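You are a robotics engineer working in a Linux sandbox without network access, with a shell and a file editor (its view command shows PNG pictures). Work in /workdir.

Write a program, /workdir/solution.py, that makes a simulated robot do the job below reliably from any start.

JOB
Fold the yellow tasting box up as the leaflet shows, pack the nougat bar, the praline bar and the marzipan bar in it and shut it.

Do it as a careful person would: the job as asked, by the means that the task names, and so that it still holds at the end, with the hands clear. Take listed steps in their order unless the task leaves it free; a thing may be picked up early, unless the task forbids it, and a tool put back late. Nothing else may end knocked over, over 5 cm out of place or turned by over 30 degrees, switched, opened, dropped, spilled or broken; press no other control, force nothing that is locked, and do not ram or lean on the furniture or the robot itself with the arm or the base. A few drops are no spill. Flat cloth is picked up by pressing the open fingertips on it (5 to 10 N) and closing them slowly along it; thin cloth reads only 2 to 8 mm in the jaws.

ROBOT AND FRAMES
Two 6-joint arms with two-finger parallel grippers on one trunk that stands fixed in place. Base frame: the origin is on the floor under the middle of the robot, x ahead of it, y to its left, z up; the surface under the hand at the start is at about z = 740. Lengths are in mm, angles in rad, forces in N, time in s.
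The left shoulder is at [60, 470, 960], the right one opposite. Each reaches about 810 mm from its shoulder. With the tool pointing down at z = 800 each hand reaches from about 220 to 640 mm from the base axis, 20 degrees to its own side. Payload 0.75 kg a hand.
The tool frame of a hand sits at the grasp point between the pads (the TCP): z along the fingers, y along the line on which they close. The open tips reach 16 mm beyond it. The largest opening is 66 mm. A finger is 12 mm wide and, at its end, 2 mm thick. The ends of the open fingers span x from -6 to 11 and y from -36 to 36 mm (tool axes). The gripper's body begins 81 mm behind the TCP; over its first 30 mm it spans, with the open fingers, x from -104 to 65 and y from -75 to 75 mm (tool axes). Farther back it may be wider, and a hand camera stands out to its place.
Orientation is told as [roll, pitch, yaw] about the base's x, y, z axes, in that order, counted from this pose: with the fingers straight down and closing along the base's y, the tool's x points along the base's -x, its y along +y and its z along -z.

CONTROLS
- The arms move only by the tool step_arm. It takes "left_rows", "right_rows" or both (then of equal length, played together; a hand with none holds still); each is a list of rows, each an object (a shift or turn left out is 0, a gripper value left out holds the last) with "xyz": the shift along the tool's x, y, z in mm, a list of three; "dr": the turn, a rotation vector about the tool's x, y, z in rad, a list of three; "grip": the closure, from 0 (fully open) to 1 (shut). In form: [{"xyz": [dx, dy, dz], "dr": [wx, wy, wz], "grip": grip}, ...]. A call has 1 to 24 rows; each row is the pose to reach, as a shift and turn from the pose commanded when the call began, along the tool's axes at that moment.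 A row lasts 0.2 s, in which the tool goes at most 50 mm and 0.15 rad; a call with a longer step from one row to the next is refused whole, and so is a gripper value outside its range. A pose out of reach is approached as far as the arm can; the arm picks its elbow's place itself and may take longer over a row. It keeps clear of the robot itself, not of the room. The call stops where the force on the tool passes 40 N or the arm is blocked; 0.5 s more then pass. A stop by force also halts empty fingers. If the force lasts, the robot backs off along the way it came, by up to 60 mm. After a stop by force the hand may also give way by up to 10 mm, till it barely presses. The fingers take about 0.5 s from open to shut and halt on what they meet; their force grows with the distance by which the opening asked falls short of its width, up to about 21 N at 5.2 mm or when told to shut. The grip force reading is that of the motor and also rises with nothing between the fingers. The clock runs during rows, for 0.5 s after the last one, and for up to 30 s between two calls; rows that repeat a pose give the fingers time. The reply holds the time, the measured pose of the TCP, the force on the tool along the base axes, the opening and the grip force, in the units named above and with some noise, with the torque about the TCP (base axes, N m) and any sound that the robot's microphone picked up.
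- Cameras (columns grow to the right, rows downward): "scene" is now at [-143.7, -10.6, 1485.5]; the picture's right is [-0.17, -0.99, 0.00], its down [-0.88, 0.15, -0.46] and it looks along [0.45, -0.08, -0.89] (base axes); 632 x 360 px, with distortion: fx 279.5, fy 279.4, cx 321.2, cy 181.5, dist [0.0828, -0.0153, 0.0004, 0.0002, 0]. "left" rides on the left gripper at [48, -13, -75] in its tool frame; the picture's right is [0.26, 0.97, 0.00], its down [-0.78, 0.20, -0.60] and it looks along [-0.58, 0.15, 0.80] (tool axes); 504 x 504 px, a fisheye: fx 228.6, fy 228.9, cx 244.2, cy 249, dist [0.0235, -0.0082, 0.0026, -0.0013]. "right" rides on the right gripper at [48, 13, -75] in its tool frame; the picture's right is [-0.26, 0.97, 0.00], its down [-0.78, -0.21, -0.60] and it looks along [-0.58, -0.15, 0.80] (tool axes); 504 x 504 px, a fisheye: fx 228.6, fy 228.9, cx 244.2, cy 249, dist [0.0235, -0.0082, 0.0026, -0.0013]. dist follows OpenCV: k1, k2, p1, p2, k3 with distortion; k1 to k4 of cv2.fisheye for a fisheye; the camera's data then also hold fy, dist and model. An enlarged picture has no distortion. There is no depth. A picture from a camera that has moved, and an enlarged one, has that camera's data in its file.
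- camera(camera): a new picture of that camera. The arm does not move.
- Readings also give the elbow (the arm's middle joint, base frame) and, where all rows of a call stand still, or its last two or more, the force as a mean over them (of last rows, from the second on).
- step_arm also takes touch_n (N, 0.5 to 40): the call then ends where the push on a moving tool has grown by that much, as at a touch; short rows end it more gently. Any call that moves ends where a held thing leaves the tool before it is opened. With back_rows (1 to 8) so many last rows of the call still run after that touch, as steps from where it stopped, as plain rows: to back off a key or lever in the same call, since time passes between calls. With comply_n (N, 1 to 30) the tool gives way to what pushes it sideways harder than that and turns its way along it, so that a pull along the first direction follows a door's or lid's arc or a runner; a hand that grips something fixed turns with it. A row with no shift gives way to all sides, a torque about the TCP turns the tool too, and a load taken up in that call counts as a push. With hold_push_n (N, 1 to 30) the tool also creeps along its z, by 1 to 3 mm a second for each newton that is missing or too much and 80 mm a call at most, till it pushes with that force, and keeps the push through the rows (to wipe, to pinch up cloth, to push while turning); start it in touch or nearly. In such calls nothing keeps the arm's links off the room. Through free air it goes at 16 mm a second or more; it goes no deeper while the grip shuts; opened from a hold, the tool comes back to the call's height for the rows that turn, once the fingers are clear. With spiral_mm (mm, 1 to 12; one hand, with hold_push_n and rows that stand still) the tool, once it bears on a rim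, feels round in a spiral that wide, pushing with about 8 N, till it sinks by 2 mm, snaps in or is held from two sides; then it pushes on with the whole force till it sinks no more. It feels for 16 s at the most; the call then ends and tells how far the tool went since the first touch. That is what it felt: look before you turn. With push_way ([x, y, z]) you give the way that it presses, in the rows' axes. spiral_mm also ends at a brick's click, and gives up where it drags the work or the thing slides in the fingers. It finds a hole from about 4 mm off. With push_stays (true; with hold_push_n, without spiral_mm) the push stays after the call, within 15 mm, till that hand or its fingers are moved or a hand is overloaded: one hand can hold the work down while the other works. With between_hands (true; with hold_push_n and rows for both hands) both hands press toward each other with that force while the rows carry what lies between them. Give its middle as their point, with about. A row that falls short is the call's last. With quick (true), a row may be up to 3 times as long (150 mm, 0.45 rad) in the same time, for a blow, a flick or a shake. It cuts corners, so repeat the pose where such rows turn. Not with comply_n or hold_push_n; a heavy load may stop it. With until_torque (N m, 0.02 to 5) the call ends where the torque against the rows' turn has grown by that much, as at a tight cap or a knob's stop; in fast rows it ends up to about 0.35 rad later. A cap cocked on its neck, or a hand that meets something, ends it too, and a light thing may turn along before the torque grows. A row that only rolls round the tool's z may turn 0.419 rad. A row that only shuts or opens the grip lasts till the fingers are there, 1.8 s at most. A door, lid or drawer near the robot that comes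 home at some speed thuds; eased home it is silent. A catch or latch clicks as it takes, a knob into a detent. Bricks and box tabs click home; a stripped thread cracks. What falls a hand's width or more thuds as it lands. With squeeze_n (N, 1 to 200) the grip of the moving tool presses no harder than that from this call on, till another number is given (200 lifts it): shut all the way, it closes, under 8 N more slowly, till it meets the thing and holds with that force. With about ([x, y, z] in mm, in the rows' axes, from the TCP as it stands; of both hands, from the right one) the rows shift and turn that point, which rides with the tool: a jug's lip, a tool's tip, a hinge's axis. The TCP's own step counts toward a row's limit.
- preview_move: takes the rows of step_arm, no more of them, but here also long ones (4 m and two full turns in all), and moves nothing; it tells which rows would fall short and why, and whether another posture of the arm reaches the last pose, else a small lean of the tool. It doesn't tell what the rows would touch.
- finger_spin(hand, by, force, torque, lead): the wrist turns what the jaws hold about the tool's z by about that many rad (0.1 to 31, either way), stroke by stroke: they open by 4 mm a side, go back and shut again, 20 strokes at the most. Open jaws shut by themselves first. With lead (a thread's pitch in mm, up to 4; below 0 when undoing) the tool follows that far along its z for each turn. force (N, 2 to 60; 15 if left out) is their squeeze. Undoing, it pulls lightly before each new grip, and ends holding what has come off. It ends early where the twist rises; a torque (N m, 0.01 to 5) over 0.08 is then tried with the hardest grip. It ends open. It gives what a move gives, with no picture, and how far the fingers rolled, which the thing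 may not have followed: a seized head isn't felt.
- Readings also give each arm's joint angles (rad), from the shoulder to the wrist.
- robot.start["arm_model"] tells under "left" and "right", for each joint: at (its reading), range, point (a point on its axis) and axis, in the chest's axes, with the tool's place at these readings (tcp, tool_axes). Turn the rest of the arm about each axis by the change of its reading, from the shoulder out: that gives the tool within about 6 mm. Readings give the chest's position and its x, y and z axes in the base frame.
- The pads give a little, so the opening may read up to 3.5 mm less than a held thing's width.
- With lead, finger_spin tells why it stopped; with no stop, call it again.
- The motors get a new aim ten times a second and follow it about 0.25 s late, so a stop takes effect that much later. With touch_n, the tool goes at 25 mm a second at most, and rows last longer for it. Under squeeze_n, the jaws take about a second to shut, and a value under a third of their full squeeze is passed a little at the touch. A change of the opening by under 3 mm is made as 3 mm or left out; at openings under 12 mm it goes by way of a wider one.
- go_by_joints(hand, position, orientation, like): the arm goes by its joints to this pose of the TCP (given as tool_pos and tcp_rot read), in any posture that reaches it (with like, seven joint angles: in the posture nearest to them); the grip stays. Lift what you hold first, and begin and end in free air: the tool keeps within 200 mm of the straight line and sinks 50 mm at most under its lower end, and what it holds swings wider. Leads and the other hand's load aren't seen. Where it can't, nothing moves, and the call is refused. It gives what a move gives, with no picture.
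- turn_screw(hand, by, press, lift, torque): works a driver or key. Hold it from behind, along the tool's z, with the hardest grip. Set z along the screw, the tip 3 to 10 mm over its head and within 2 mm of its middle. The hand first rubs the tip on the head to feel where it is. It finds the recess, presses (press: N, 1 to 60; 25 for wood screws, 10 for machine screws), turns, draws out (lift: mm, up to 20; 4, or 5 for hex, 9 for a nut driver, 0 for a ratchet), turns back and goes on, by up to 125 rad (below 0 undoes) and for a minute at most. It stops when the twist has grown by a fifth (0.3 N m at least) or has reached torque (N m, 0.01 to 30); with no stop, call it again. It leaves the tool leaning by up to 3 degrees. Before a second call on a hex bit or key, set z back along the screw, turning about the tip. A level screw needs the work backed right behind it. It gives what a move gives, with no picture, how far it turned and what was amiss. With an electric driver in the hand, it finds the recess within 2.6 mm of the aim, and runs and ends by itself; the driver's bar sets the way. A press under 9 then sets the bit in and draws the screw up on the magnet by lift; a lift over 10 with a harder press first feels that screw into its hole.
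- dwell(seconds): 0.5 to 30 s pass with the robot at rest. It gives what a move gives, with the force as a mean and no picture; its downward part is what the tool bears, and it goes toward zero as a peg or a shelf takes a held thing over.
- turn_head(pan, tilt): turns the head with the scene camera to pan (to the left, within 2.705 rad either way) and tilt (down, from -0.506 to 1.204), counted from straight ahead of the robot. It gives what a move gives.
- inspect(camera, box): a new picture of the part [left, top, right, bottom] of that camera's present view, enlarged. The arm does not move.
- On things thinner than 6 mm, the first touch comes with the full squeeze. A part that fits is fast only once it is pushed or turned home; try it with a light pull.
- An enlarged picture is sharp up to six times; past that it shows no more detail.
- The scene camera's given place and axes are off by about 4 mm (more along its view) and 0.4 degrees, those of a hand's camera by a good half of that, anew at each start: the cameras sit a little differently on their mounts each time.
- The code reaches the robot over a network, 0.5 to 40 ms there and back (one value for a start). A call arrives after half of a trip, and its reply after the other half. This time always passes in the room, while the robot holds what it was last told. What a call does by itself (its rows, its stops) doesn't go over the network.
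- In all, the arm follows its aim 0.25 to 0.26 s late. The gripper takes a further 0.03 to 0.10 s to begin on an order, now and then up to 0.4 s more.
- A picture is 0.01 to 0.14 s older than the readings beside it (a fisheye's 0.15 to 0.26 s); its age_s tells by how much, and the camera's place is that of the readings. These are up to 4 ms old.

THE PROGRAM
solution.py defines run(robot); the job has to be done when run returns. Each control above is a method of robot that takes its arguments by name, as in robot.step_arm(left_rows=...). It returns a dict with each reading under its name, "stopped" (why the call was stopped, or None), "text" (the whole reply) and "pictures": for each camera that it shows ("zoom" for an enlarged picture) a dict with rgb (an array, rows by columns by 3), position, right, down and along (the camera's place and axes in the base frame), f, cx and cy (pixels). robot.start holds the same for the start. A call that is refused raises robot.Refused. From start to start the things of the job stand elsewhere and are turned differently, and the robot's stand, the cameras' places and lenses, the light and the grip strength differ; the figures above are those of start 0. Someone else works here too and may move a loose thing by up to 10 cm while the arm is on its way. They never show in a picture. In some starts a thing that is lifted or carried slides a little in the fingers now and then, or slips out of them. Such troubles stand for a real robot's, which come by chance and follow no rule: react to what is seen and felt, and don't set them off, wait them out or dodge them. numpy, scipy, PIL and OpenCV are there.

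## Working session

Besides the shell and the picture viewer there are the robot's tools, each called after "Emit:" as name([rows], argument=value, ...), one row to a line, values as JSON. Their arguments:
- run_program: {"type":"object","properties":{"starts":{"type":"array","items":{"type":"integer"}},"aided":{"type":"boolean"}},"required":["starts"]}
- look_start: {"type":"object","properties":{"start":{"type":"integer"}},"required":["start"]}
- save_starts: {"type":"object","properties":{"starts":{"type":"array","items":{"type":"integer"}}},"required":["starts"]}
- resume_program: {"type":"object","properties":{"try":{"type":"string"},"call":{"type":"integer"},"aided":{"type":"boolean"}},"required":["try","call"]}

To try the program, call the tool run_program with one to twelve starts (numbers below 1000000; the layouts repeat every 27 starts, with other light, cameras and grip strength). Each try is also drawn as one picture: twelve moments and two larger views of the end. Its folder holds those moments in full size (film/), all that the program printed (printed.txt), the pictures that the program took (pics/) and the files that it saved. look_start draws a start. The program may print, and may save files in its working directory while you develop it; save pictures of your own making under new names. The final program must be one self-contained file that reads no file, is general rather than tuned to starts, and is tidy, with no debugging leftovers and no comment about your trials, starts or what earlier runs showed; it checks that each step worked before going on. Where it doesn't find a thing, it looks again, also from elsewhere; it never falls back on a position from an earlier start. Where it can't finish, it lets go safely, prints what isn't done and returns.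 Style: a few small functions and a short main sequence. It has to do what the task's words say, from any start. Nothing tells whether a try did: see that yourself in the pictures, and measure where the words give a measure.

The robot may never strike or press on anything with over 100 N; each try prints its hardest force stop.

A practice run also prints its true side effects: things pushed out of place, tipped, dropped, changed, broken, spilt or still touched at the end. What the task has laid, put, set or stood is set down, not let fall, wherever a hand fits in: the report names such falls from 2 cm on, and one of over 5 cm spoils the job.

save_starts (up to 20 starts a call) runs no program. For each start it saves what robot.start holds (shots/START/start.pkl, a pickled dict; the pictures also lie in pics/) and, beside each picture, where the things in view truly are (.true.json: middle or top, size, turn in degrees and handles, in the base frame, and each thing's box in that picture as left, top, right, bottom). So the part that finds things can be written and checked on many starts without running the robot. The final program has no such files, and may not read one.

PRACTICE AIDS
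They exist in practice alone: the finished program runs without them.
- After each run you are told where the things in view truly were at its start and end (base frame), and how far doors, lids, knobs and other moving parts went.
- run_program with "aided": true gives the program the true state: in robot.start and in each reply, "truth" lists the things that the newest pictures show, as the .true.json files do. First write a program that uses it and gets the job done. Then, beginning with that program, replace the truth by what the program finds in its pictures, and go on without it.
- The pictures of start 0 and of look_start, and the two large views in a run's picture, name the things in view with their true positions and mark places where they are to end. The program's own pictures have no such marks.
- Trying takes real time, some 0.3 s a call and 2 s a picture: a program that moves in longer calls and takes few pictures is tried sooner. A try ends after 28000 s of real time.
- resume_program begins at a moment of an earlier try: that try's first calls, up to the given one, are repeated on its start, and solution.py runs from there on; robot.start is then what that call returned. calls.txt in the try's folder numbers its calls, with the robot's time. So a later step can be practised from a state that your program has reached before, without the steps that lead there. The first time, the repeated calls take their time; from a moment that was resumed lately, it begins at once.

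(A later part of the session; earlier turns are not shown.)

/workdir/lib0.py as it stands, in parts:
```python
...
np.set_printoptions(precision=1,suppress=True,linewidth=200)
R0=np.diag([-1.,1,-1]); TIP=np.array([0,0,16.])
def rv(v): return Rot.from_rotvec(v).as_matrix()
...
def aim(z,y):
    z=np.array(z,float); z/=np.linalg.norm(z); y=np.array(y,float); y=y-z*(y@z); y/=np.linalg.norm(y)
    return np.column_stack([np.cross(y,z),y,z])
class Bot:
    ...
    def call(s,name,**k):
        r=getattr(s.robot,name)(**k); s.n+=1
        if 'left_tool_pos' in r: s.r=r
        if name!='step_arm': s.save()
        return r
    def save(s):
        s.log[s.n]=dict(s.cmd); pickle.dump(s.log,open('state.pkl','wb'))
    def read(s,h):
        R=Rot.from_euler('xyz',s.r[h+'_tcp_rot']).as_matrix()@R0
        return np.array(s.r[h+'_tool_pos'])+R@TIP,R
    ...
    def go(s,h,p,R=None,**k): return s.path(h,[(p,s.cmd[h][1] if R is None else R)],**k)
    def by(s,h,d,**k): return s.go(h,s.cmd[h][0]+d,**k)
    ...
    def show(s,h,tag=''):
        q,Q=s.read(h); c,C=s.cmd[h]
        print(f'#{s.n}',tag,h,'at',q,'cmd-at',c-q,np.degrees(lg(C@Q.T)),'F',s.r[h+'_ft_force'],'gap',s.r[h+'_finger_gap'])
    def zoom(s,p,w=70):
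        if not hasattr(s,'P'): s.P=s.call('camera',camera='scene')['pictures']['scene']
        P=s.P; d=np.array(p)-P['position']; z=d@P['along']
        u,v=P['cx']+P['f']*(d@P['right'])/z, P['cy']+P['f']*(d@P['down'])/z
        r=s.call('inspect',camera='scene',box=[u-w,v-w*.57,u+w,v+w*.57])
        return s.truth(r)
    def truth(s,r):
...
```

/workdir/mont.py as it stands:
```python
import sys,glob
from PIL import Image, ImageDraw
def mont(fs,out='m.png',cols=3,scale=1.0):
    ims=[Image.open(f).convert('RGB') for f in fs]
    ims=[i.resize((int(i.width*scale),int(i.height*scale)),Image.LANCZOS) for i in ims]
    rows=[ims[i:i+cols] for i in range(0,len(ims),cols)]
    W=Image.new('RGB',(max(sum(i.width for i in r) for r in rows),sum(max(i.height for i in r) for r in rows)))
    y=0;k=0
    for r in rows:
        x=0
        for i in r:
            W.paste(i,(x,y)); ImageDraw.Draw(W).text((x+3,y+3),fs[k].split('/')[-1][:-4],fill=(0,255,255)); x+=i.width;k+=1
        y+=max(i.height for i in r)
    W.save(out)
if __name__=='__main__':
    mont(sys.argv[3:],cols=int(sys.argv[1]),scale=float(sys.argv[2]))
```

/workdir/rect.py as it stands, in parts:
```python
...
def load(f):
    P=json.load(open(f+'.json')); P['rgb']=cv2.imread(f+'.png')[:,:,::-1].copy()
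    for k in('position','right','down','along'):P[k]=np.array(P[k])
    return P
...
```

```bash
cd /workdir; head -42 runs/004_start0/printed.txt; python3 mont.py 3 0.8 $(ls runs/004_start0/pics/*.png | grep -v 000_ | grep -v scene)
```

```text
#0 truth: BOX [451.0, 51.0, 741.0] -165.0 tilt 0
#2  left at [453.4  72.2 804. ] cmd-at [ 1.9  0.8 -4. ] [0.  0.5 0.2] F [-8.5, 4.7, 4.6] gap 0.0
#3  left at [451.6  71.8 765.4] cmd-at [ 3.7  1.1 -5.4] [0.3 0.1 0.4] F [-6.8, 5.5, 4.1] gap 0.0
   settle [-3.7 -1.1  5.4] [-0.3 -0.1 -0.4]
   settle [ 1.6  0.4 -1.1] [-0.1  0.1  0. ]
   settle [ 2.7  0.3 -1.1] [-0.  -0.2  0.4]
   settle [ 0.5  0.5 -2.5] [ 0.3  0.  -0. ]
   settle [-0.9 -0.7 -2.8] [ 0.3  0.2 -0.1]
#9  left at [454.5  72.2 757.3] cmd-at [0.7 1.3 1.6] [-0.3 -0.1  0.1] F [3.2, -2.1, -0.5] gap 0.0
#10  left at [455.1  71.7 758. ] cmd-at [ 0.1  1.8 -2. ] [-0.2  0.1  0.1] F [0.5, -1.1, -0.2] gap 0.0
#11  left at [455.5  71.5 758.4] cmd-at [-0.3  2.1 -5.4] [0.  0.3 0.1] F [-3.0, 1.2, 3.7] gap 0.0
#12  left at [455.9  72.  757.1] cmd-at [-0.7  1.5 -7.1] [0.1 0.4 0.2] F [-3.3, 1.9, 4.9] gap 0.0
#13  left at [455.   73.  752.2] cmd-at [ 0.2  0.5 -5.2] [-0.1  0.1  0.1] F [-6.4, 4.1, 5.5] gap 0.0
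#14  left at [454.7  72.9 749.6] cmd-at [ 0.5  0.6 -5.6] [-0.1  0.1  0.1] F [-6.2, 4.1, 5.3] gap 0.0
#15  left at [454.6  73.1 746.4] cmd-at [ 0.6  0.4 -5.4] [-0.1  0.   0. ] F [-6.9, 5.5, 5.4] gap 0.0
#16  left at [455.8  72.2 745.6] cmd-at [-0.6  1.3 -7.6] [0.1 0.2 0. ] F [-6.1, 5.2, 7.1] gap 0.0
#17  left at [457.1  71.4 745.6] cmd-at [ -1.9   2.1 -10.6] [ 0.4  0.5 -0. ] F [-5.7, 4.2, 9.6] gap 0.0
#18  left at [458.4  70.5 745.6] cmd-at [ -3.2   3.1 -13.6] [ 0.6  0.6 -0.1] F [-6.0, 4.2, 11.2] gap 0.0
#19  left at [459.7  69.1 745.4] cmd-at [ -4.5   4.4 -16.4] [ 0.9  0.9 -0.2] F [-5.2, 4.5, 11.2] gap 0.0
#20  left at [461.3  67.5 745.3] cmd-at [ -6.    6.1 -19.3] [ 1.2  1.1 -0.2] F [-6.2, 3.4, 14.2] gap 0.0
#22  right at [322.5  11.5 802.9] cmd-at [-1.7  3.9 -2.9] [0.2 0.1 0.4] F [-7.3, -14.5, 0.4] gap 0.0
#23  right at [324.7  17.1 763.6] cmd-at [-4.  -1.7 -8.6] [-0.7  0.5  0.3] F [2.1, 4.2, 3.2] gap 0.0
   settle [4.  1.7 8.6] [ 0.7 -0.5 -0.3]
   settle [-0.2 -2.6 -3.2] [-0.7  0.2 -0.1]
   settle [-0.7 -1.1 -3.2] [-0.4  0.3  0.3]
   settle [-1.3  0.7 -3.1] [-0.1 -0.   0.3]
   settle [-1.1  0.7 -3.6] [-0.1 -0.  -0.2]
#29  right at [319.9  15.3 751.1] cmd-at [0.  0.7 6.4] [ 0.8 -0.2  0.2] F [2.8, 5.8, -2.1] gap 0.0
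#30  right at [320.1  15.2 751.2] cmd-at [-0.2  0.8  4.3] [ 0.8 -0.2  0.2] F [3.1, 6.5, -0.3] gap 0.0
#31  right at [320.3  15.4 751.4] cmd-at [-0.3  0.5  2.1] [ 0.6 -0.1  0.2] F [1.3, 1.8, -0.2] gap 0.0
#32  right at [320.5  15.7 751.4] cmd-at [-0.5  0.2  0.1] [0.6 0.1 0.2] F [-1.5, -2.7, 1.4] gap 0.0
#33  right at [321.   16.3 751.5] cmd-at [-1.  -0.3 -2. ] [0.4 0.1 0.2] F [0.1, 1.0, 1.6] gap 0.0
#34  right at [321.4  17.1 751.4] cmd-at [-1.5 -1.2 -3.9] [0.1 0.2 0.3] F [2.0, 3.1, 1.8] gap 0.0
#35  right at [321.7  18.1 751.4] cmd-at [-1.7 -2.2 -5.9] [-0.2  0.4  0.2] F [0.5, 1.1, 3.2] gap 0.0
#36  right at [321.7  17.8 749.8] cmd-at [-1.7 -1.8 -6.3] [-0.   0.3  0.2] F [-2.2, -3.5, 3.1] gap 0.0
#37  right at [321.8  17.7 747.6] cmd-at [-1.8 -1.7 -6.1] [-0.   0.3  0.2] F [-1.1, -2.6, 3.8] gap 0.0
#38  right at [321.8  18.1 745.4] cmd-at [-1.8 -2.1 -5.9] [-0.   0.4  0.2] F [-0.9, -2.2, 3.6] gap 0.0
#41 truth: BOX [451.0, 51.0, 741.0] -165.0 tilt 0
#42  right at [322.2  17.3 742.4] cmd-at [ 0.6 -0.6 -2.9] [0.1 0.2 0.3] F [-9.0, -16.7, 2.4] gap 0.0
#43  right at [326.   17.8 743.5] cmd-at [-0.3 -0.3 -4. ] [0.1 0.2 0.2] F [-8.8, -16.0, 2.9] gap 0.0
#44  right at [328.1  18.4 743.6] cmd-at [ 0.5 -0.1 -4.1] [0.1 0.2 0.2] F [-7.7, -15.9, 2.4] gap 0.0
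#45  right at [331.8  19.2 743.3] cmd-at [-0.3 -0.1 -3.8] [0.1 0.2 0.2] F [-9.9, -15.6, 2.1] gap 0.0
```

View /workdir/m.png

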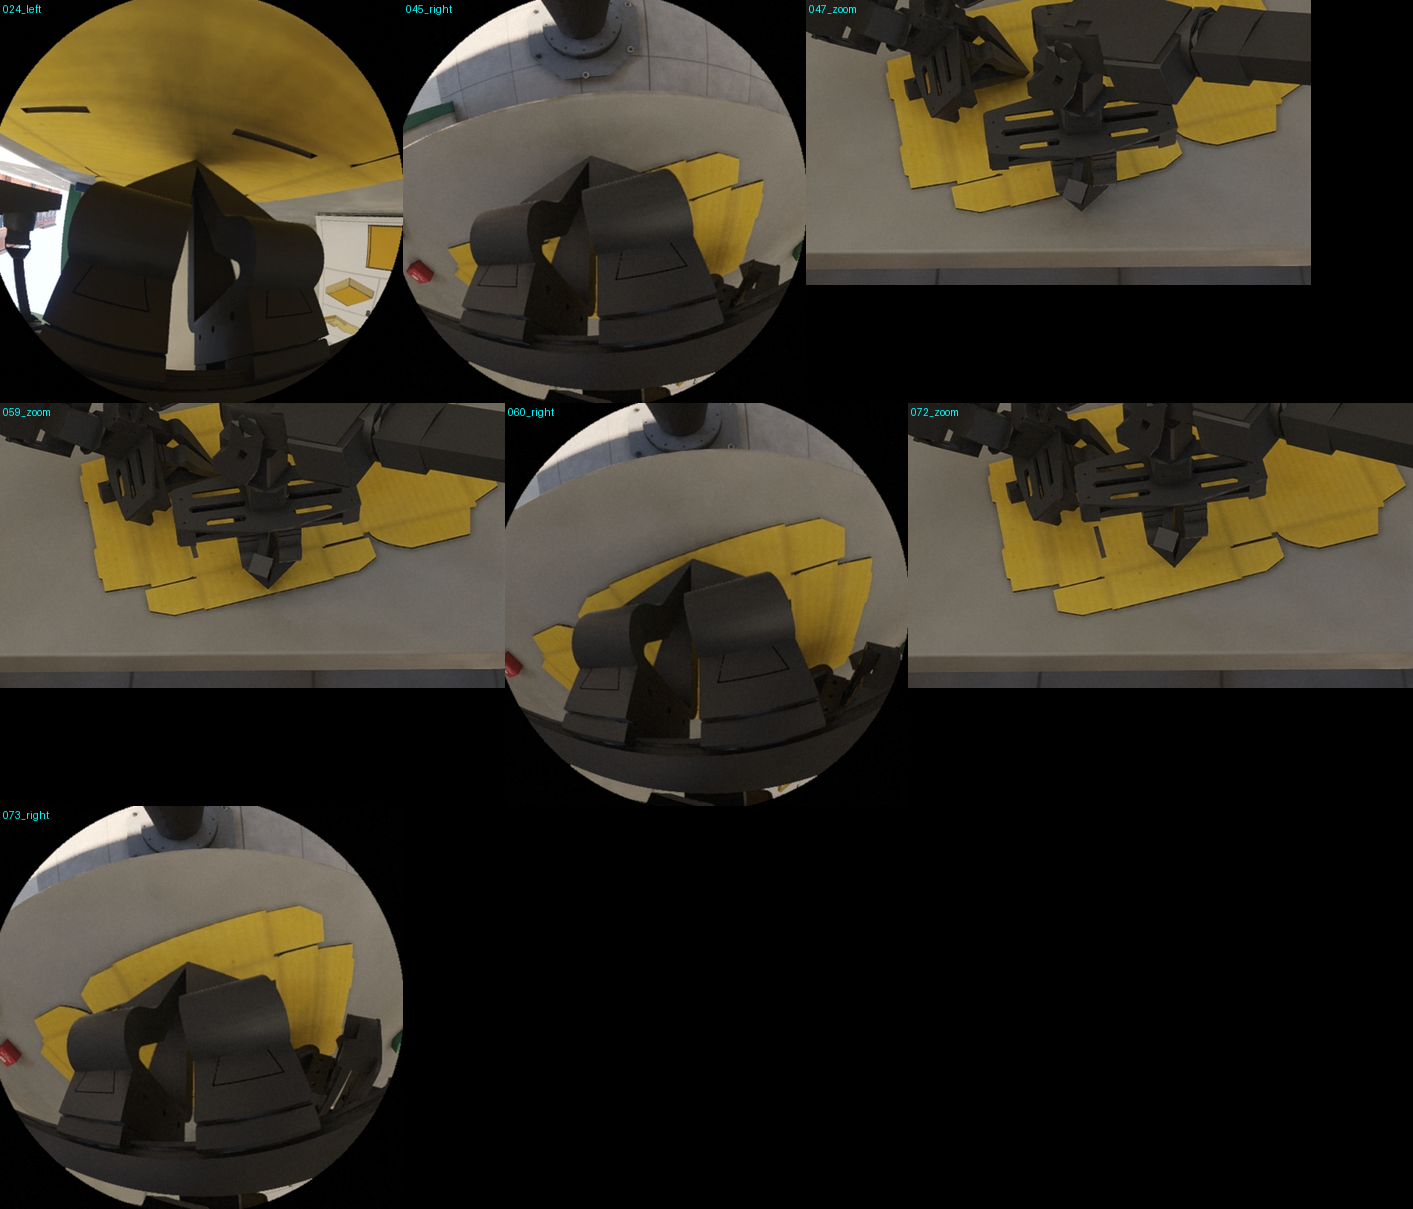

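```bash
cd /workdir; python3 - <<'E'
s=open('lib0.py').read()
s=s.replace("R0=np.diag","""_L=open('log.txt','w')
def print(*a): _L.write(' '.join(str(x) for x in a)+'\\n'); _L.flush()
R0=np.diag""",1)
open('lib0.py','w').write(s)
E
cat > e.py <<'E'
def run(robot):
    b=Bot(robot,('/workdir/runs/004_start0/state.pkl',38))
    a=np.radians(-164.7); Rb=rv([0,0,a]); o=np.array([451,51,740.])
    W=lambda *p:o+Rb@np.array(p,float); V=lambda *p:Rb@np.array(p,float)
    for i in range(5):
        b.by('right',[0,0,-3]); b.show('right')
    for i in range(10):
        b.by('right',V(-3,0,0)); b.show('right')
    b.zoom(W(60,0,0))
    b.call('camera',camera='right')
    for i in range(12):
        b.by('right',V(-.5,0,3)); b.show('right')
        if i%3==2: b.zoom(W(60,0,0))
    b.call('camera',camera='right')
E
cat lib0.py e.py > solution.py
```

```text
(no output)
```

Emit:
resume_program(try="004_start0", call=38, aided=true)

```text
start 0: the program ran to its end; ended at 54 s after 35 calls; force stops 0; side effects: tasting is still touched; picture: runs/005_start0/film.png
truly, at the start (base frame, mm): yellow tasting box middle [451.0, 51.0, 741.0], turned -165.0 degrees; nougat bar middle [348.0, -268.0, 750.0], turned -109.0 degrees; yellow tasting box inside top [451.0, 49.0, 743.0], turned -165.0 degrees; praline bar middle [462.0, -299.0, 750.0], turned -160.0 degrees; marzipan bar middle [493.0, 418.0, 750.0], turned -143.0 degrees; yellow tasting box inner wall middle [418.0, 170.0, 741.0], turned to 0.0 degrees (shut 90.0, open 0.0); yellow tasting box wall top middle [424.0, 149.0, 741.0], turned to -0.0 degrees (shut 90.0, open 0.0); yellow tasting box front wall middle [429.0, 128.0, 741.0], turned to -0.0 degrees (shut 90.0, open 0.0); yellow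 tasting box right back ear middle [375.0, -52.0, 741.0], turned to 0.0 degrees (shut 90.0, open 0.0); yellow tasting box right lid wing middle [405.0, -125.0, 741.0], turned to 0.0 degrees (shut 90.0, open 0.0); yellow tasting box right front ear middle [333.0, 102.0, 741.0], turned to -0.0 degrees (shut 90.0, open 0.0); yellow tasting box right side middle [354.0, 24.0, 741.0], turned to 0.0 degrees (shut 90.0, open 0.0); yellow tasting box left front ear middle [526.0, 155.0, 741.0], turned to 0.0 degrees (shut 90.0, open 0.0); yellow tasting box lid middle [492.0, -99.0, 741.0], turned to -0.0 degrees (shut 90.0, open 0.0); yellow tasting box back wall middle [472.0, -27.0, 741.0], turned to -0.0 degrees (shut 90.0, open 0.0); yellow tasting box lid flap middle [510.0, -167.0, 741.0], turned to 0.0 degrees (shut 90.0, open 0.0)
truly, at the end (base frame, mm): yellow tasting box middle [459.0, 53.0, 741.0], turned -165.0 degrees; nougat bar middle [348.0, -268.0, 750.0], turned -109.0 degrees; yellow tasting box inside top [459.0, 51.0, 743.0], turned -165.0 degrees; praline bar middle [462.0, -299.0, 750.0], turned -160.0 degrees; marzipan bar middle [493.0, 418.0, 750.0], turned -143.0 degrees; yellow tasting box right side middle [362.0, 26.0, 742.0], turned to 1.4 degrees (shut 90.0, open 0.0); yellow tasting box front wall middle [437.0, 130.0, 742.0], turned to 0.0 degrees (shut 90.0, open 0.0); yellow tasting box right back ear middle [384.0, -51.0, 742.0], turned to 0.0 degrees (shut 90.0, open 0.0); yellow tasting box wall top middle [431.0, 151.0, 742.0], turned to -0.0 degrees (shut 90.0, open 0.0); yellow tasting box right front ear middle [341.0, 104.0, 742.0], turned to 0.0 degrees (shut 90.0, open 0.0); yellow tasting box left side middle [555.0, 79.0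, 742.0], turned to 0.0 degrees (shut 90.0, open 0.0); yellow tasting box inner wall middle [426.0, 172.0, 742.0], turned to -0.0 degrees (shut 90.0, open 0.0); yellow tasting box back wall middle [480.0, -25.0, 742.0], turned to 0.0 degrees (shut 90.0, open 0.0); yellow tasting box left front ear middle [533.0, 157.0, 742.0], turned to 0.0 degrees (shut 90.0, open 0.0); yellow tasting box left back ear middle [576.0, 3.0, 742.0], turned to 0.0 degrees (shut 90.0, open 0.0); yellow tasting box right lid wing middle [413.0, -124.0, 742.0], turned to 0.0 degrees (shut 90.0, open 0.0)
truly, parts that move: yellow tasting box inner wall turns from 90 (shut) to 0 (open) degrees: 0 at the start, 0 to 0 on the way, -0 at the end; yellow tasting box wall top turns from 90 (shut) to 0 (open) degrees: -0 at the start, -0 to -0 on the way, -0 at the end; yellow tasting box front wall turns from 90 (shut) to 0 (open) degrees: -0 at the start, -0 to -0 on the way, 0 at the end; yellow tasting box right back ear turns from 90 (shut) to 0 (open) degrees: 0 at the start, 0 to 0 on the way, 0 at the end; yellow tasting box right lid wing turns from 90 (shut) to 0 (open) degrees: 0 at the start, 0 to 0 on the way, 0 at the end; yellow tasting box right front ear turns from 90 (shut) to 0 (open) degrees: -0 at the start, -0 to -0 on the way, 0 at the end; yellow tasting box right side turns from 90 (shut) to 0 (open) degrees: 0 at the start, 0 to 2.7 on the way, 1.4 at the end; yellow tasting box left front ear turns from 90 (shut) to 0 (open) degrees: 0 at the start, 0 to 0 on the way, 0 at the end
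```

```bash
cd /workdir; cat runs/005_start0/log.txt; ls runs/005_start0/ runs/005_start0/pics | tr '\n' ' '; python3 mont.py 3 0.8 $(ls runs/005_start0/pics/*.png | grep -v 000_ | grep -v scene | tail -6)
```

```text
#39  right at [322.1  18.  742.8] cmd-at [-2.1 -2.1 -6.3] [-0.2  0.4  0.2] F [-0.2, -0.8, 3.7] gap 0.0
#40  right at [321.7  17.8 740.1] cmd-at [-1.7 -1.8 -6.6] [-0.   0.3  0.2] F [-2.7, -4.3, 3.7] gap 0.0
#41  right at [321.9  18.  737.4] cmd-at [-1.9 -2.1 -6.9] [-0.2  0.4  0.2] F [-1.1, -1.2, 3.0] gap 0.0
#42  right at [321.9  18.1 737.4] cmd-at [-1.9 -2.2 -9.9] [-0.2  0.4  0.2] F [-2.9, -6.5, 7.1] gap 0.0
#43  right at [322.   18.1 737.4] cmd-at [ -2.   -2.2 -12.9] [-0.2  0.4  0.2] F [-4.9, -9.3, 10.9] gap 0.0
#44  right at [322.1  18.2 737.3] cmd-at [  0.8  -1.4 -12.8] [-0.   0.3  0.2] F [-13.1, -23.3, 12.9] gap 0.0
#45  right at [322.7  19.1 737.2] cmd-at [  3.1  -1.6 -12.7] [0.1 0.  0.2] F [-13.6, -21.6, 13.1] gap 0.0
#46  right at [324.   20.7 737.2] cmd-at [  4.7  -2.4 -12.7] [ 0.1 -0.1  0.1] F [-16.1, -23.4, 14.6] gap 0.0
#47  right at [325.7  22.8 737.1] cmd-at [  5.9  -3.7 -12.6] [ 0.  -0.1 -0. ] F [-15.8, -22.6, 14.2] gap 0.0
#48  right at [327.9  24.7 737.2] cmd-at [  6.6  -4.8 -12.7] [ 0.  -0.  -0.3] F [-16.6, -23.8, 15.6] gap 0.0
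#49  right at [330.2  26.5 736.9] cmd-at [  7.2  -5.8 -12.4] [-0.1  0.  -0.5] F [-15.4, -22.3, 15.2] gap 0.0
#50  right at [332.1  27.9 737.2] cmd-at [  8.2  -6.5 -12.7] [-0.2 -0.1 -0.5] F [-17.1, -22.9, 14.7] gap 0.0
#51  right at [334.6  29.6 737.1] cmd-at [  8.6  -7.3 -12.6] [-0.4  0.  -0.6] F [-15.9, -19.2, 12.7] gap 0.0
#52  right at [336.7  31.2 737.1] cmd-at [  9.4  -8.2 -12.6] [-0.5 -0.  -0.7] F [-16.5, -20.1, 14.0] gap 0.0
#53  right at [338.8  33.  737. ] cmd-at [ 10.2  -9.2 -12.5] [-0.5 -0.  -0.7] F [-16.4, -20.3, 12.4] gap 0.0
#55 truth: BOX [456.0, 53.0, 741.0] -165.0 tilt 0
#57  right at [338.8  33.  737. ] cmd-at [10.7 -9.  -9.5] [-0.6 -0.1 -1. ] F [-14.0, -14.5, 8.5] gap 0.0
#58  right at [338.8  32.9 737. ] cmd-at [11.1 -8.8 -6.5] [-0.6 -0.1 -1. ] F [-13.2, -11.9, 6.8] gap 0.0
#59  right at [339.4  31.3 737.2] cmd-at [11.  -7.1 -3.7] [-0.3 -0.3 -0.9] F [-14.4, -17.1, 2.5] gap 0.0
#60 truth: BOX [457.0, 53.0, 741.0] -165.0 tilt 0
#61  right at [341.2  29.1 737.2] cmd-at [ 9.7 -4.8 -0.7] [ 0.1 -0.4 -0.6] F [-13.6, -16.4, 2.6] gap 0.0
#62  right at [341.8  29.  738.7] cmd-at [ 9.6 -4.5  0.8] [ 0.2 -0.5 -0.6] F [-15.5, -18.3, 2.0] gap 0.0
#63  right at [341.9  28.  738.9] cmd-at [ 9.9 -3.4  3.6] [ 0.5 -0.6 -0.6] F [-13.3, -14.7, 0.9] gap 0.0
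#64 truth: BOX [458.0, 53.0, 741.0] -165.0 tilt 0; right side=2.7
#65  right at [342.4  26.8 739.5] cmd-at [ 9.9 -2.   6. ] [ 0.6 -0.8 -0.5] F [-11.2, -13.9, 0.2] gap 0.0
#66  right at [342.8  25.4 740. ] cmd-at [10.  -0.5  8.5] [ 1.  -0.9 -0.6] F [-10.9, -12.1, -0.9] gap 0.0
#67  right at [343.2  23.7 740.3] cmd-at [10.1  1.3 11.2] [ 1.2 -1.  -0.5] F [-11.1, -11.3, -0.5] gap 0.0
#68 truth: BOX [459.0, 53.0, 741.0] -165.0 tilt 0; right side=1.8
#69  right at [351.1  21.9 743.3] cmd-at [ 2.7  3.2 11.2] [ 1.1 -0.5  0.1] F [-6.1, -8.7, -2.8] gap 0.0
#70  right at [350.9  21.4 744.2] cmd-at [ 3.3  3.9 13.3] [ 1.3 -0.6 -0.1] F [-5.6, -8.5, -2.8] gap 0.0
#71  right at [351.   21.4 745.7] cmd-at [ 3.7  4.  14.8] [ 1.4 -0.7 -0.1] F [-2.6, -4.0, -3.9] gap 0.0
#72 truth: BOX [459.0, 53.0, 741.0] -165.0 tilt 0; right side=1.4
runs/005_start0/: calls.txt film film.png log.txt pics printed.txt solution.py state.pkl  runs/005_start0/pics: 063_scene.json 063_scene.png 064_zoom.json 064_zoom.png 065_right.json 065_right.png 069_zoom.json 069_zoom.png 073_zoom.json 073_zoom.png 078_zoom.json 078_zoom.png 082_zoom.json 082_zoom.png 083_right.json 083_right.png 
```

View /workdir/m.png

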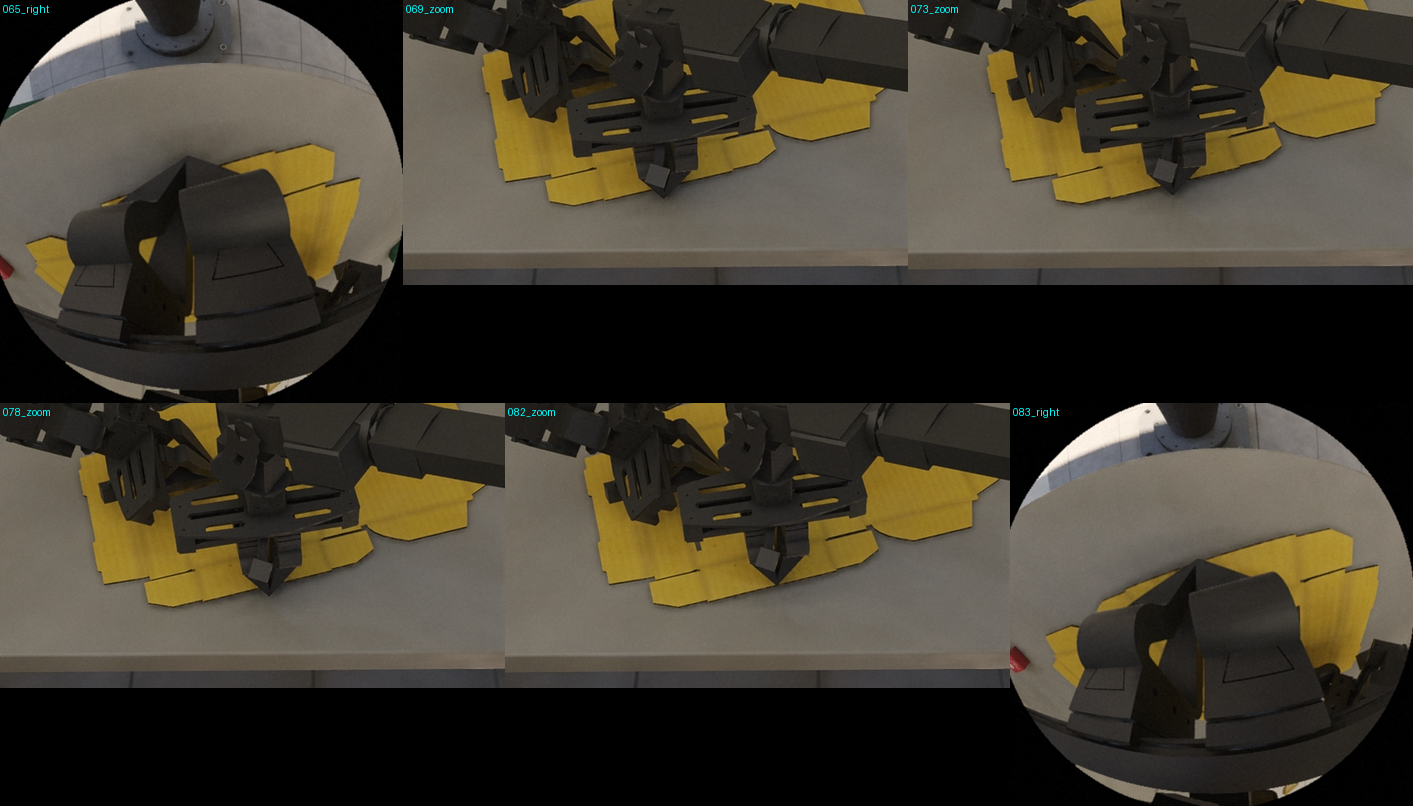

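```bash
cd /workdir; python3 - <<'E'
s=open('lib0.py').read()
s=s.replace("s.log[s.n]=dict(s.cmd);","s.log[s.n]=dict(s.cmd,r={k:v for k,v in s.r.items() if k not in('pictures','text','truth')});")
s+='''
SIDE={'left':-1,'right':1}
def Rz(a): return rv([0,0,a])
def Ry(a): return rv([0,a,0])
def fk(h,q):
    s=SIDE[h]; A=Rz(s*q[0]); B=A@Ry(q[1]); C=B@Ry(q[2]); R=C@Rz(s*q[3])@Ry(q[4])@Rz(s*q[5])
    return np.array([60,-470*s,960])+B@[60,0,300]+C@[0,0,300]+R@[0,0,216],R
def ik(h,p,R,near):
    s=SIDE[h]; w=p-R@[0,0,216]-[60,-470*s,960]; a=np.arctan2(w[1],w[0]); d=np.linalg.norm(w); L=np.hypot(60,300)
    if d>L+299: return None
    up=np.arctan2(np.hypot(w[0],w[1]),w[2])-np.arccos((L*L+d*d-300**2)/(2*L*d))
    q2=up-np.arctan2(60,300); q3=np.pi-np.arccos((L*L+300**2-d*d)/(2*L*300))+np.arctan2(60,300)
    e=Rot.from_matrix((Rz(a)@Ry(q2+q3)).T@R).as_euler('ZYZ')
    return np.array([s*a,q2,q3,s*e[0],e[1],s*e[2]])
def joints(r,h): return np.delete(r[h+'_joint angles'],2)
'''
open('lib0.py','w').write(s)
E
cat > e.py <<'E'
def run(robot):
    b=Bot(robot); rng=np.random.default_rng(0)
    a=np.radians(-164.7); Rb=rv([0,0,a]); o=np.array([451,51,740.])
    b.call('turn_head',pan=0.0,tilt=0.9)
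    b.zoom(o+[14,-50,0],75)
    b.go('right',[330,-420,1000],R0)
    for h in ('left','right'):
        s=SIDE[h]
        for i in range(22):
            while 1:
                p=o+[14,-50,0]+rng.uniform([-130,-170,50],[100,170,130])
                t=rng.uniform(0,.8); az=s*.9+rng.uniform(-1.7,1.7)
                R=rv(np.array([np.sin(az),-np.cos(az),0])*t)@Rz(rng.uniform(-1.8,1.8)+s*.9)@R0
                q=ik(h,p,R,None)
                if q is not None and q[4]>.35 and abs(q[3])<2 and abs(q[5])<2.6 and q[2]>.6: break
            b.go(h,p,R,grip=0,mm=40,rad=.13)
            b.call('camera',camera=h)
            for k in range(2):
                b.by(h,rng.normal(size=3)*10)
        b.go(h,[330,-420*s,1000],R0)
E
cat lib0.py e.py > solution.py
```

```text
(no output)
```

Emit:
run_program(starts=[0])

```text
start 0: the program ran to its end; ended at 199 s after 182 calls; force stops 0; side effects: none; picture: runs/006_start0/film.png
truly, at the start (base frame, mm): yellow tasting box middle [451.0, 51.0, 741.0], turned -165.0 degrees; nougat bar middle [348.0, -268.0, 750.0], turned -109.0 degrees; yellow tasting box inside top [451.0, 49.0, 743.0], turned -165.0 degrees; praline bar middle [462.0, -299.0, 750.0], turned -160.0 degrees; marzipan bar middle [493.0, 418.0, 750.0], turned -143.0 degrees; yellow tasting box inner wall middle [418.0, 170.0, 741.0], turned to 0.0 degrees (shut 90.0, open 0.0); yellow tasting box wall top middle [424.0, 149.0, 741.0], turned to -0.0 degrees (shut 90.0, open 0.0); yellow tasting box front wall middle [429.0, 128.0, 741.0], turned to -0.0 degrees (shut 90.0, open 0.0); yellow tasting box right back ear middle [375.0, -52.0, 741.0], turned to 0.0 degrees (shut 90.0, open 0.0); yellow tasting box right lid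 wing middle [405.0, -125.0, 741.0], turned to 0.0 degrees (shut 90.0, open 0.0); yellow tasting box right front ear middle [333.0, 102.0, 741.0], turned to -0.0 degrees (shut 90.0, open 0.0); yellow tasting box right side middle [354.0, 24.0, 741.0], turned to 0.0 degrees (shut 90.0, open 0.0); yellow tasting box left front ear middle [526.0, 155.0, 741.0], turned to 0.0 degrees (shut 90.0, open 0.0); yellow tasting box lid middle [492.0, -99.0, 741.0], turned to -0.0 degrees (shut 90.0, open 0.0); yellow tasting box back wall middle [472.0, -27.0, 741.0], turned to -0.0 degrees (shut 90.0, open 0.0); yellow tasting box lid flap middle [510.0, -167.0, 741.0], turned to 0.0 degrees (shut 90.0, open 0.0)
truly, at the end (base frame, mm): yellow tasting box middle [391.0, 34.0, 742.0], turned -179.0 degrees; nougat bar middle [348.0, -268.0, 750.0], turned -109.0 degrees; yellow tasting box inside top [391.0, 32.0, 743.0], turned -179.0 degrees; praline bar middle [462.0, -299.0, 750.0], turned -160.0 degrees; marzipan bar middle [493.0, 418.0, 750.0], turned -143.0 degrees; yellow tasting box inner wall middle [390.0, 158.0, 741.0], turned to 0.0 degrees (shut 90.0, open 0.0); yellow tasting box wall top middle [390.0, 136.0, 741.0], turned to 0.0 degrees (shut 90.0, open 0.0); yellow tasting box right front ear middle [291.0, 114.0, 742.0], turned to 0.0 degrees (shut 90.0, open 0.0); yellow tasting box front wall middle [390.0, 114.0, 741.0], turned to 0.0 degrees (shut 90.0, open 0.0); yellow tasting box lid flap middle [393.0, -192.0, 742.0], turned to 0.1 degrees (shut 90.0, open 0.0); yellow tasting box left front ear middle [490.0, 116.0, 742.0], turned to 0.0 degrees (shut 90.0, open 0.0); yellow tasting box left lid wing middle [483.0, -123.0, 742.0], turned to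 0.1 degrees (shut 90.0, open 0.0)
truly, parts that move: yellow tasting box inner wall turns from 90 (shut) to 0 (open) degrees: 0 at the start, 0 to 0 on the way, 0 at the end; yellow tasting box wall top turns from 90 (shut) to 0 (open) degrees: -0 at the start, -0 to -0 on the way, 0 at the end; yellow tasting box front wall turns from 90 (shut) to 0 (open) degrees: -0 at the start, -0 to -0 on the way, 0 at the end; yellow tasting box right back ear turns from 90 (shut) to 0 (open) degrees: 0 at the start, 0 to 0 on the way, 0 at the end; yellow tasting box right lid wing turns from 90 (shut) to 0 (open) degrees: 0 at the start, 0 to 0.1 on the way, 0.1 at the end; yellow tasting box right front ear turns from 90 (shut) to 0 (open) degrees: -0 at the start, -0 to -0 on the way, 0 at the end; yellow tasting box right side turns from 90 (shut) to 0 (open) degrees: 0 at the start, 0 to 0 on the way, 0 at the end; yellow tasting box left front ear turns from 90 (shut) to 0 (open) degrees: 0 at the start, 0 to 0 on the way, 0 at the end
```

```bash
cd /workdir; cat runs/006_start0/log.txt; cat > an.py <<'E'
import pickle,numpy as np
exec(open('lib0.py').read().replace("_L=open('log.txt','w')","").replace("def print(*a)","def print_(*a)"))
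np.set_printoptions(precision=2,suppress=True)
L=pickle.load(open('runs/006_start0/state.pkl','rb'))
from PIL import Image,ImageDraw
W=Image.new('RGB',(1500,520),'white'); D=ImageDraw.Draw(W)
for hi,h in enumerate(('left','right')):
    rows=[];prev=None;e=[]
    for n in sorted(L):
        r=L[n]['r']; q=joints(r,h); c=ik(h,*L[n][h],None)
        R=Rot.from_euler('xyz',r[h+'_tcp_rot']).as_matrix()@R0; p=np.array(r[h+'_tool_pos'])+R@TIP
        qq=ik(h,p,R,None)
        e.append(np.r_[fk(h,q)[0]-p,(qq-q)*1000])
        if prev is not None and np.abs(c-prev[0]).max()>1e-6: rows.append(np.r_[c-prev[0],c-qq,qq-prev[1],n])
        prev=c,qq
    print(h,np.mean(e,0),np.std(e,0),'min z',min(L[n]['r'][h+'_tool_pos'][2] for n in L))
    rows=np.array(rows)
    for j in range(6):
        ox,oy=125+250*j,130+260*hi
        D.line([ox-120,oy,ox+120,oy],fill='grey');D.line([ox,oy-120,ox,oy+120],fill='grey')
        for k in(-10,10): D.line([ox-120,oy+k*6,ox+120,oy+k*6],fill=(220,220,220))
        for x,y in zip(rows[:,12+j],rows[:,6+j]):
            u=ox+np.arcsinh(x*300)*18; v=oy-y*6000; D.ellipse([u-2,v-2,u+2,v+2],fill='red')
        m=np.abs(rows[:,12+j])>.004
        for sg in(1,-1):
            v=rows[m&(rows[:,12+j]*sg>0),6+j]*1000; print(j,sg,round(v.mean(),1),round(v.std(),1),end=' | ')
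        print()
W.save('m.png')
E
python3 an.py
```

```text
  TXT right hand out of reach, approached as far as the arm can: row 4 (row 4: joint 2 at its end (1 is at the shoulder); short by 12.0 mm and 0.122 rad)
  TXT right hand out of reach, approached as far as the arm can: row 1 (row 1: joint 2 at its end (1 is at the shoulder); short by 10.0 mm and 0.0 rad)
  TXT right hand out of reach, approached as far as the arm can: row 1 (row 1: joint 2 at its end (1 is at the shoulder); short by 5.0 mm and 0.0 rad)
  TXT right hand out of reach, approached as far as the arm can: row 1 (row 1: joint 2 at its end (1 is at the shoulder); short by 22.0 mm and 0.105 rad)
  TXT right hand out of reach, approached as far as the arm can: row 1 (row 1: joint 2 at its end (1 is at the shoulder); short by 11.0 mm and 0.0 rad)
  TXT right hand out of reach, approached as far as the arm can: row 10 (row 10: joint 2 at its end (1 is at the shoulder); short by 2.0 mm and 0.052 rad)
  TXT right hand out of reach, approached as far as the arm can: row 2 (row 2: joint 2 at its end (1 is at the shoulder); short by 19.0 mm and 0.035 rad)
  TXT right hand out of reach, approached as far as the arm can: row 1 (row 1: joint 2 at its end (1 is at the shoulder); short by 9.0 mm and 0.0 rad)
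  TXT right hand out of reach, approached as far as the arm can: row 5 (row 5: joint 2 at its end (1 is at the shoulder); short by 13.0 mm and 0.122 rad)
left [ 0.17 -0.14 -0.51 -0.33 -1.84  0.92  0.45  0.21  0.74] [0.25 0.25 0.26 0.68 0.71 1.72 1.19 1.11 1.34] min z 788.3
0 1 2.7 1.9 | 0 -1 -2.4 2.6 | 
1 1 3.0 13.4 | 1 -1 -28.7 15.1 | 
2 1 11.7 9.9 | 2 -1 -3.7 12.6 | 
3 1 8.2 5.6 | 3 -1 1.6 5.9 | 
4 1 0.2 7.2 | 4 -1 -8.0 5.8 | 
5 1 2.3 7.5 | 5 -1 -9.3 6.1 | Traceback (most recent call last):
  File "/workdir/an.py", line 13, in <module>
    e.append(np.r_[fk(h,q)[0]-p,(qq-q)*1000])
                                 ~~^~
TypeError: unsupported operand type(s) for -: 'NoneType' and 'float'
```

View /workdir/m.png

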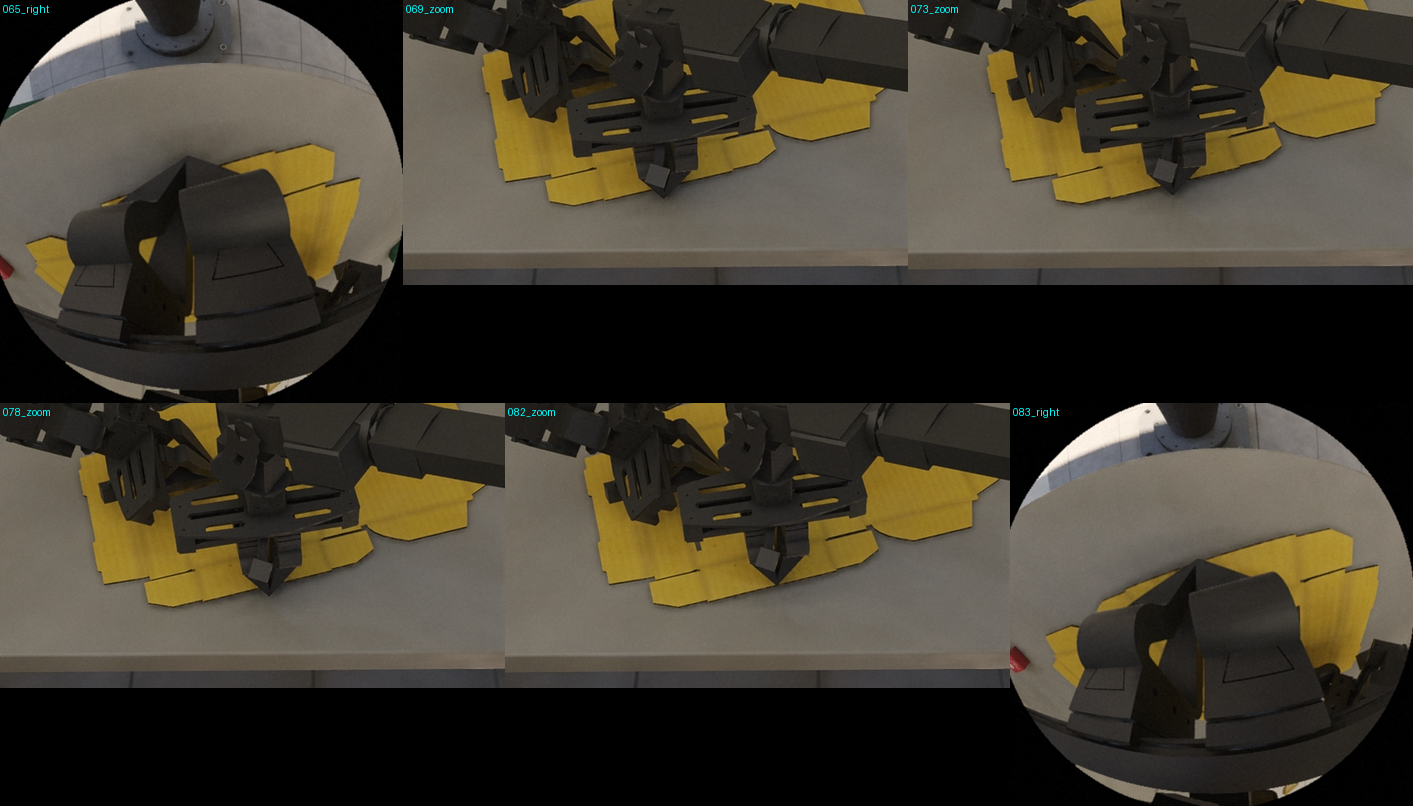

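```bash
cd /workdir; sed -i 's/        e.append(np.r_/        if qq is None or c is None or c[1]>1.2: break\n        e.append(np.r_/; s/y\*6000/y*2500/; s/k\*6/k*2.5/g' an.py; python3 an.py
```

```text
left [ 0.17 -0.14 -0.51 -0.33 -1.84  0.92  0.45  0.21  0.74] [0.25 0.25 0.26 0.68 0.71 1.72 1.19 1.11 1.34] min z 788.3
0 1 2.7 1.9 | 0 -1 -2.4 2.6 | 
1 1 3.0 13.4 | 1 -1 -28.7 15.1 | 
2 1 11.7 9.9 | 2 -1 -3.7 12.6 | 
3 1 8.2 5.6 | 3 -1 1.6 5.9 | 
4 1 0.2 7.2 | 4 -1 -8.0 5.8 | 
5 1 2.3 7.5 | 5 -1 -9.3 6.1 | 
right [ 0.29  0.09 -0.16 -0.08 -1.79  1.86  0.38 -0.59  0.5 ] [0.2  0.26 0.33 0.68 0.75 1.39 0.7  1.15 1.  ] min z 757.7
0 1 -6.6 92.6 | 0 -1 -2.2 3.6 | 
1 1 -29.6 90.1 | 1 -1 -50.0 76.7 | 
2 1 66.0 144.2 | 2 -1 82.7 186.5 | 
3 1 3.0 15.6 | 3 -1 12.6 67.7 | 
4 1 -162.1 255.2 | 4 -1 -18.6 42.5 | 
5 1 223.8 753.6 | 5 -1 72.4 282.4 | 
```

View /workdir/m.png

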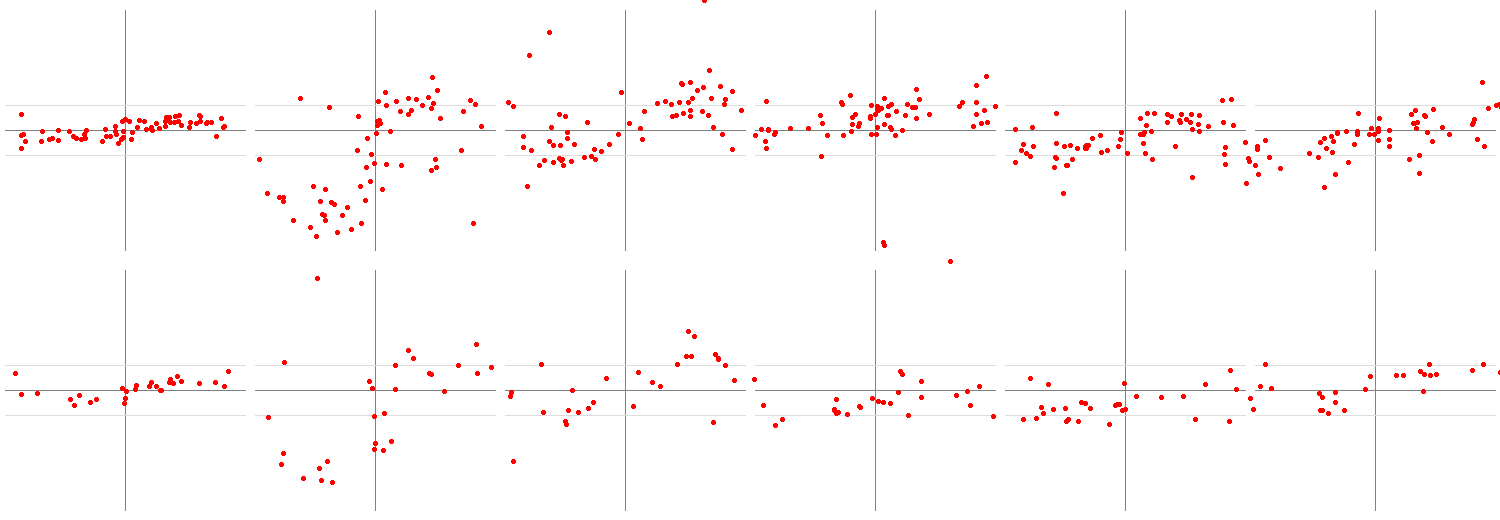

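```bash
cd /workdir; ls -l --time-style=full-iso runs/006_start0/ e.py | cut -c24-; python3 - <<'E'
import pickle
import numpy as np
L=pickle.load(open('runs/006_start0/state.pkl','rb'))
print([(n,L[n]['r']['right_tool_pos'][2]) for n in L if L[n]['r']['right_tool_pos'][2]<780])
E
python3 mont.py 8 0.35 $(ls runs/006_start0/pics/*_left.png | tail -22 | head -16)
```

```text
t  899 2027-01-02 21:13:42.387364039 +0000 e.py



t    3529 1970-01-01 00:00:00.000000000 +0000 calls.txt
t    4096 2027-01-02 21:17:22.364124989 +0000 film
t 1142037 1970-01-01 00:00:00.000000000 +0000 film.png
t    1377 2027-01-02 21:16:40.556123225 +0000 log.txt
t    4096 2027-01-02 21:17:10.753066774 +0000 pics
t       0 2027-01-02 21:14:01.304116508 +0000 printed.txt
t    5222 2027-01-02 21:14:00.983354370 +0000 solution.py
t  180402 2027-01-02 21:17:13.954546183 +0000 state.pkl
[(153, 759.5), (154, 773.5), (155, 773.5), (156, 757.7), (157, 758.3), (158, 765.7), (159, 765.7), (160, 765.5), (161, 775.0), (170, 775.3), (171, 775.3)]
```

View /workdir/m.png

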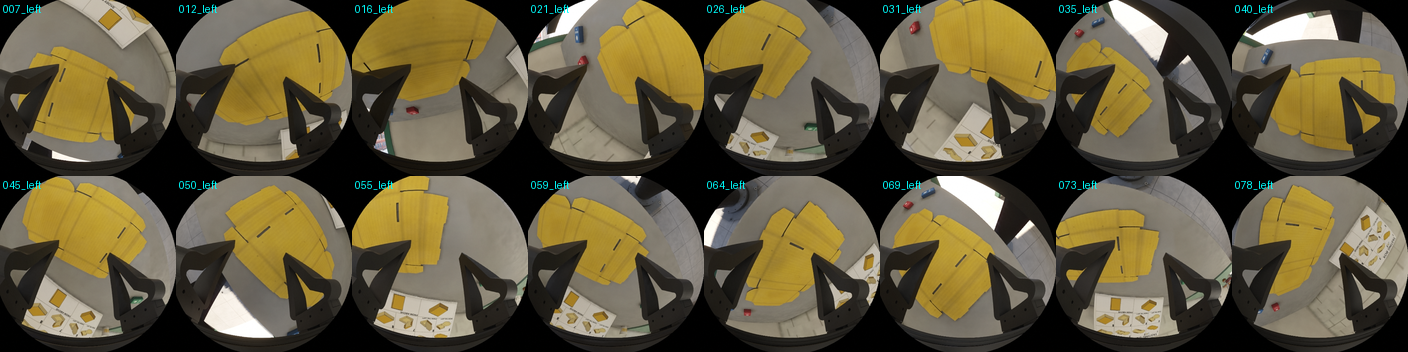

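```bash
cd /workdir
cat > e.py <<'E'
def run(robot):
    b=Bot(robot,('/workdir/runs/004_start0/state.pkl',20))
    a=np.radians(-164.7); Rb=rv([0,0,a]); o=np.array([451,51,740.])
    W=lambda *p:o+Rb@np.array(p,float); V=lambda *p:Rb@np.array(p,float)
    be=np.radians(40); c,s=np.cos(be),np.sin(be)
    R=aim(V(-s,0,-c),V(-c,0,s)); off=R@[0,34,0]
    print(np.degrees(ik('right',W(130,10,0)+off,R,None)))
    h='right'
    b.go(h,W(130,10,60)+off,R,grip=0); b.show(h)
    b.go(h,W(130,10,10)+off,R); b.show(h)
    for i in range(15):
        z=b.read(h)[0][2]
        b.by(h,[0,0,-3]); b.show(h)
        if z-b.read(h)[0][2]<.5 and i>1: break
    b.call('camera',camera=h)
    for i in range(8):
        b.by(h,V(-3,0,0)); b.show(h)
    b.zoom(W(60,0,0),55)
    b.call('camera',camera=h)
    for i in range(12):
        b.by(h,V(-.5,0,3)); b.show(h)
        if i%3==2: b.truth(b.call('camera',camera=h))
    b.zoom(W(60,0,0),55)
E
cat lib0.py e.py > solution.py
```

```text
(no output)
```

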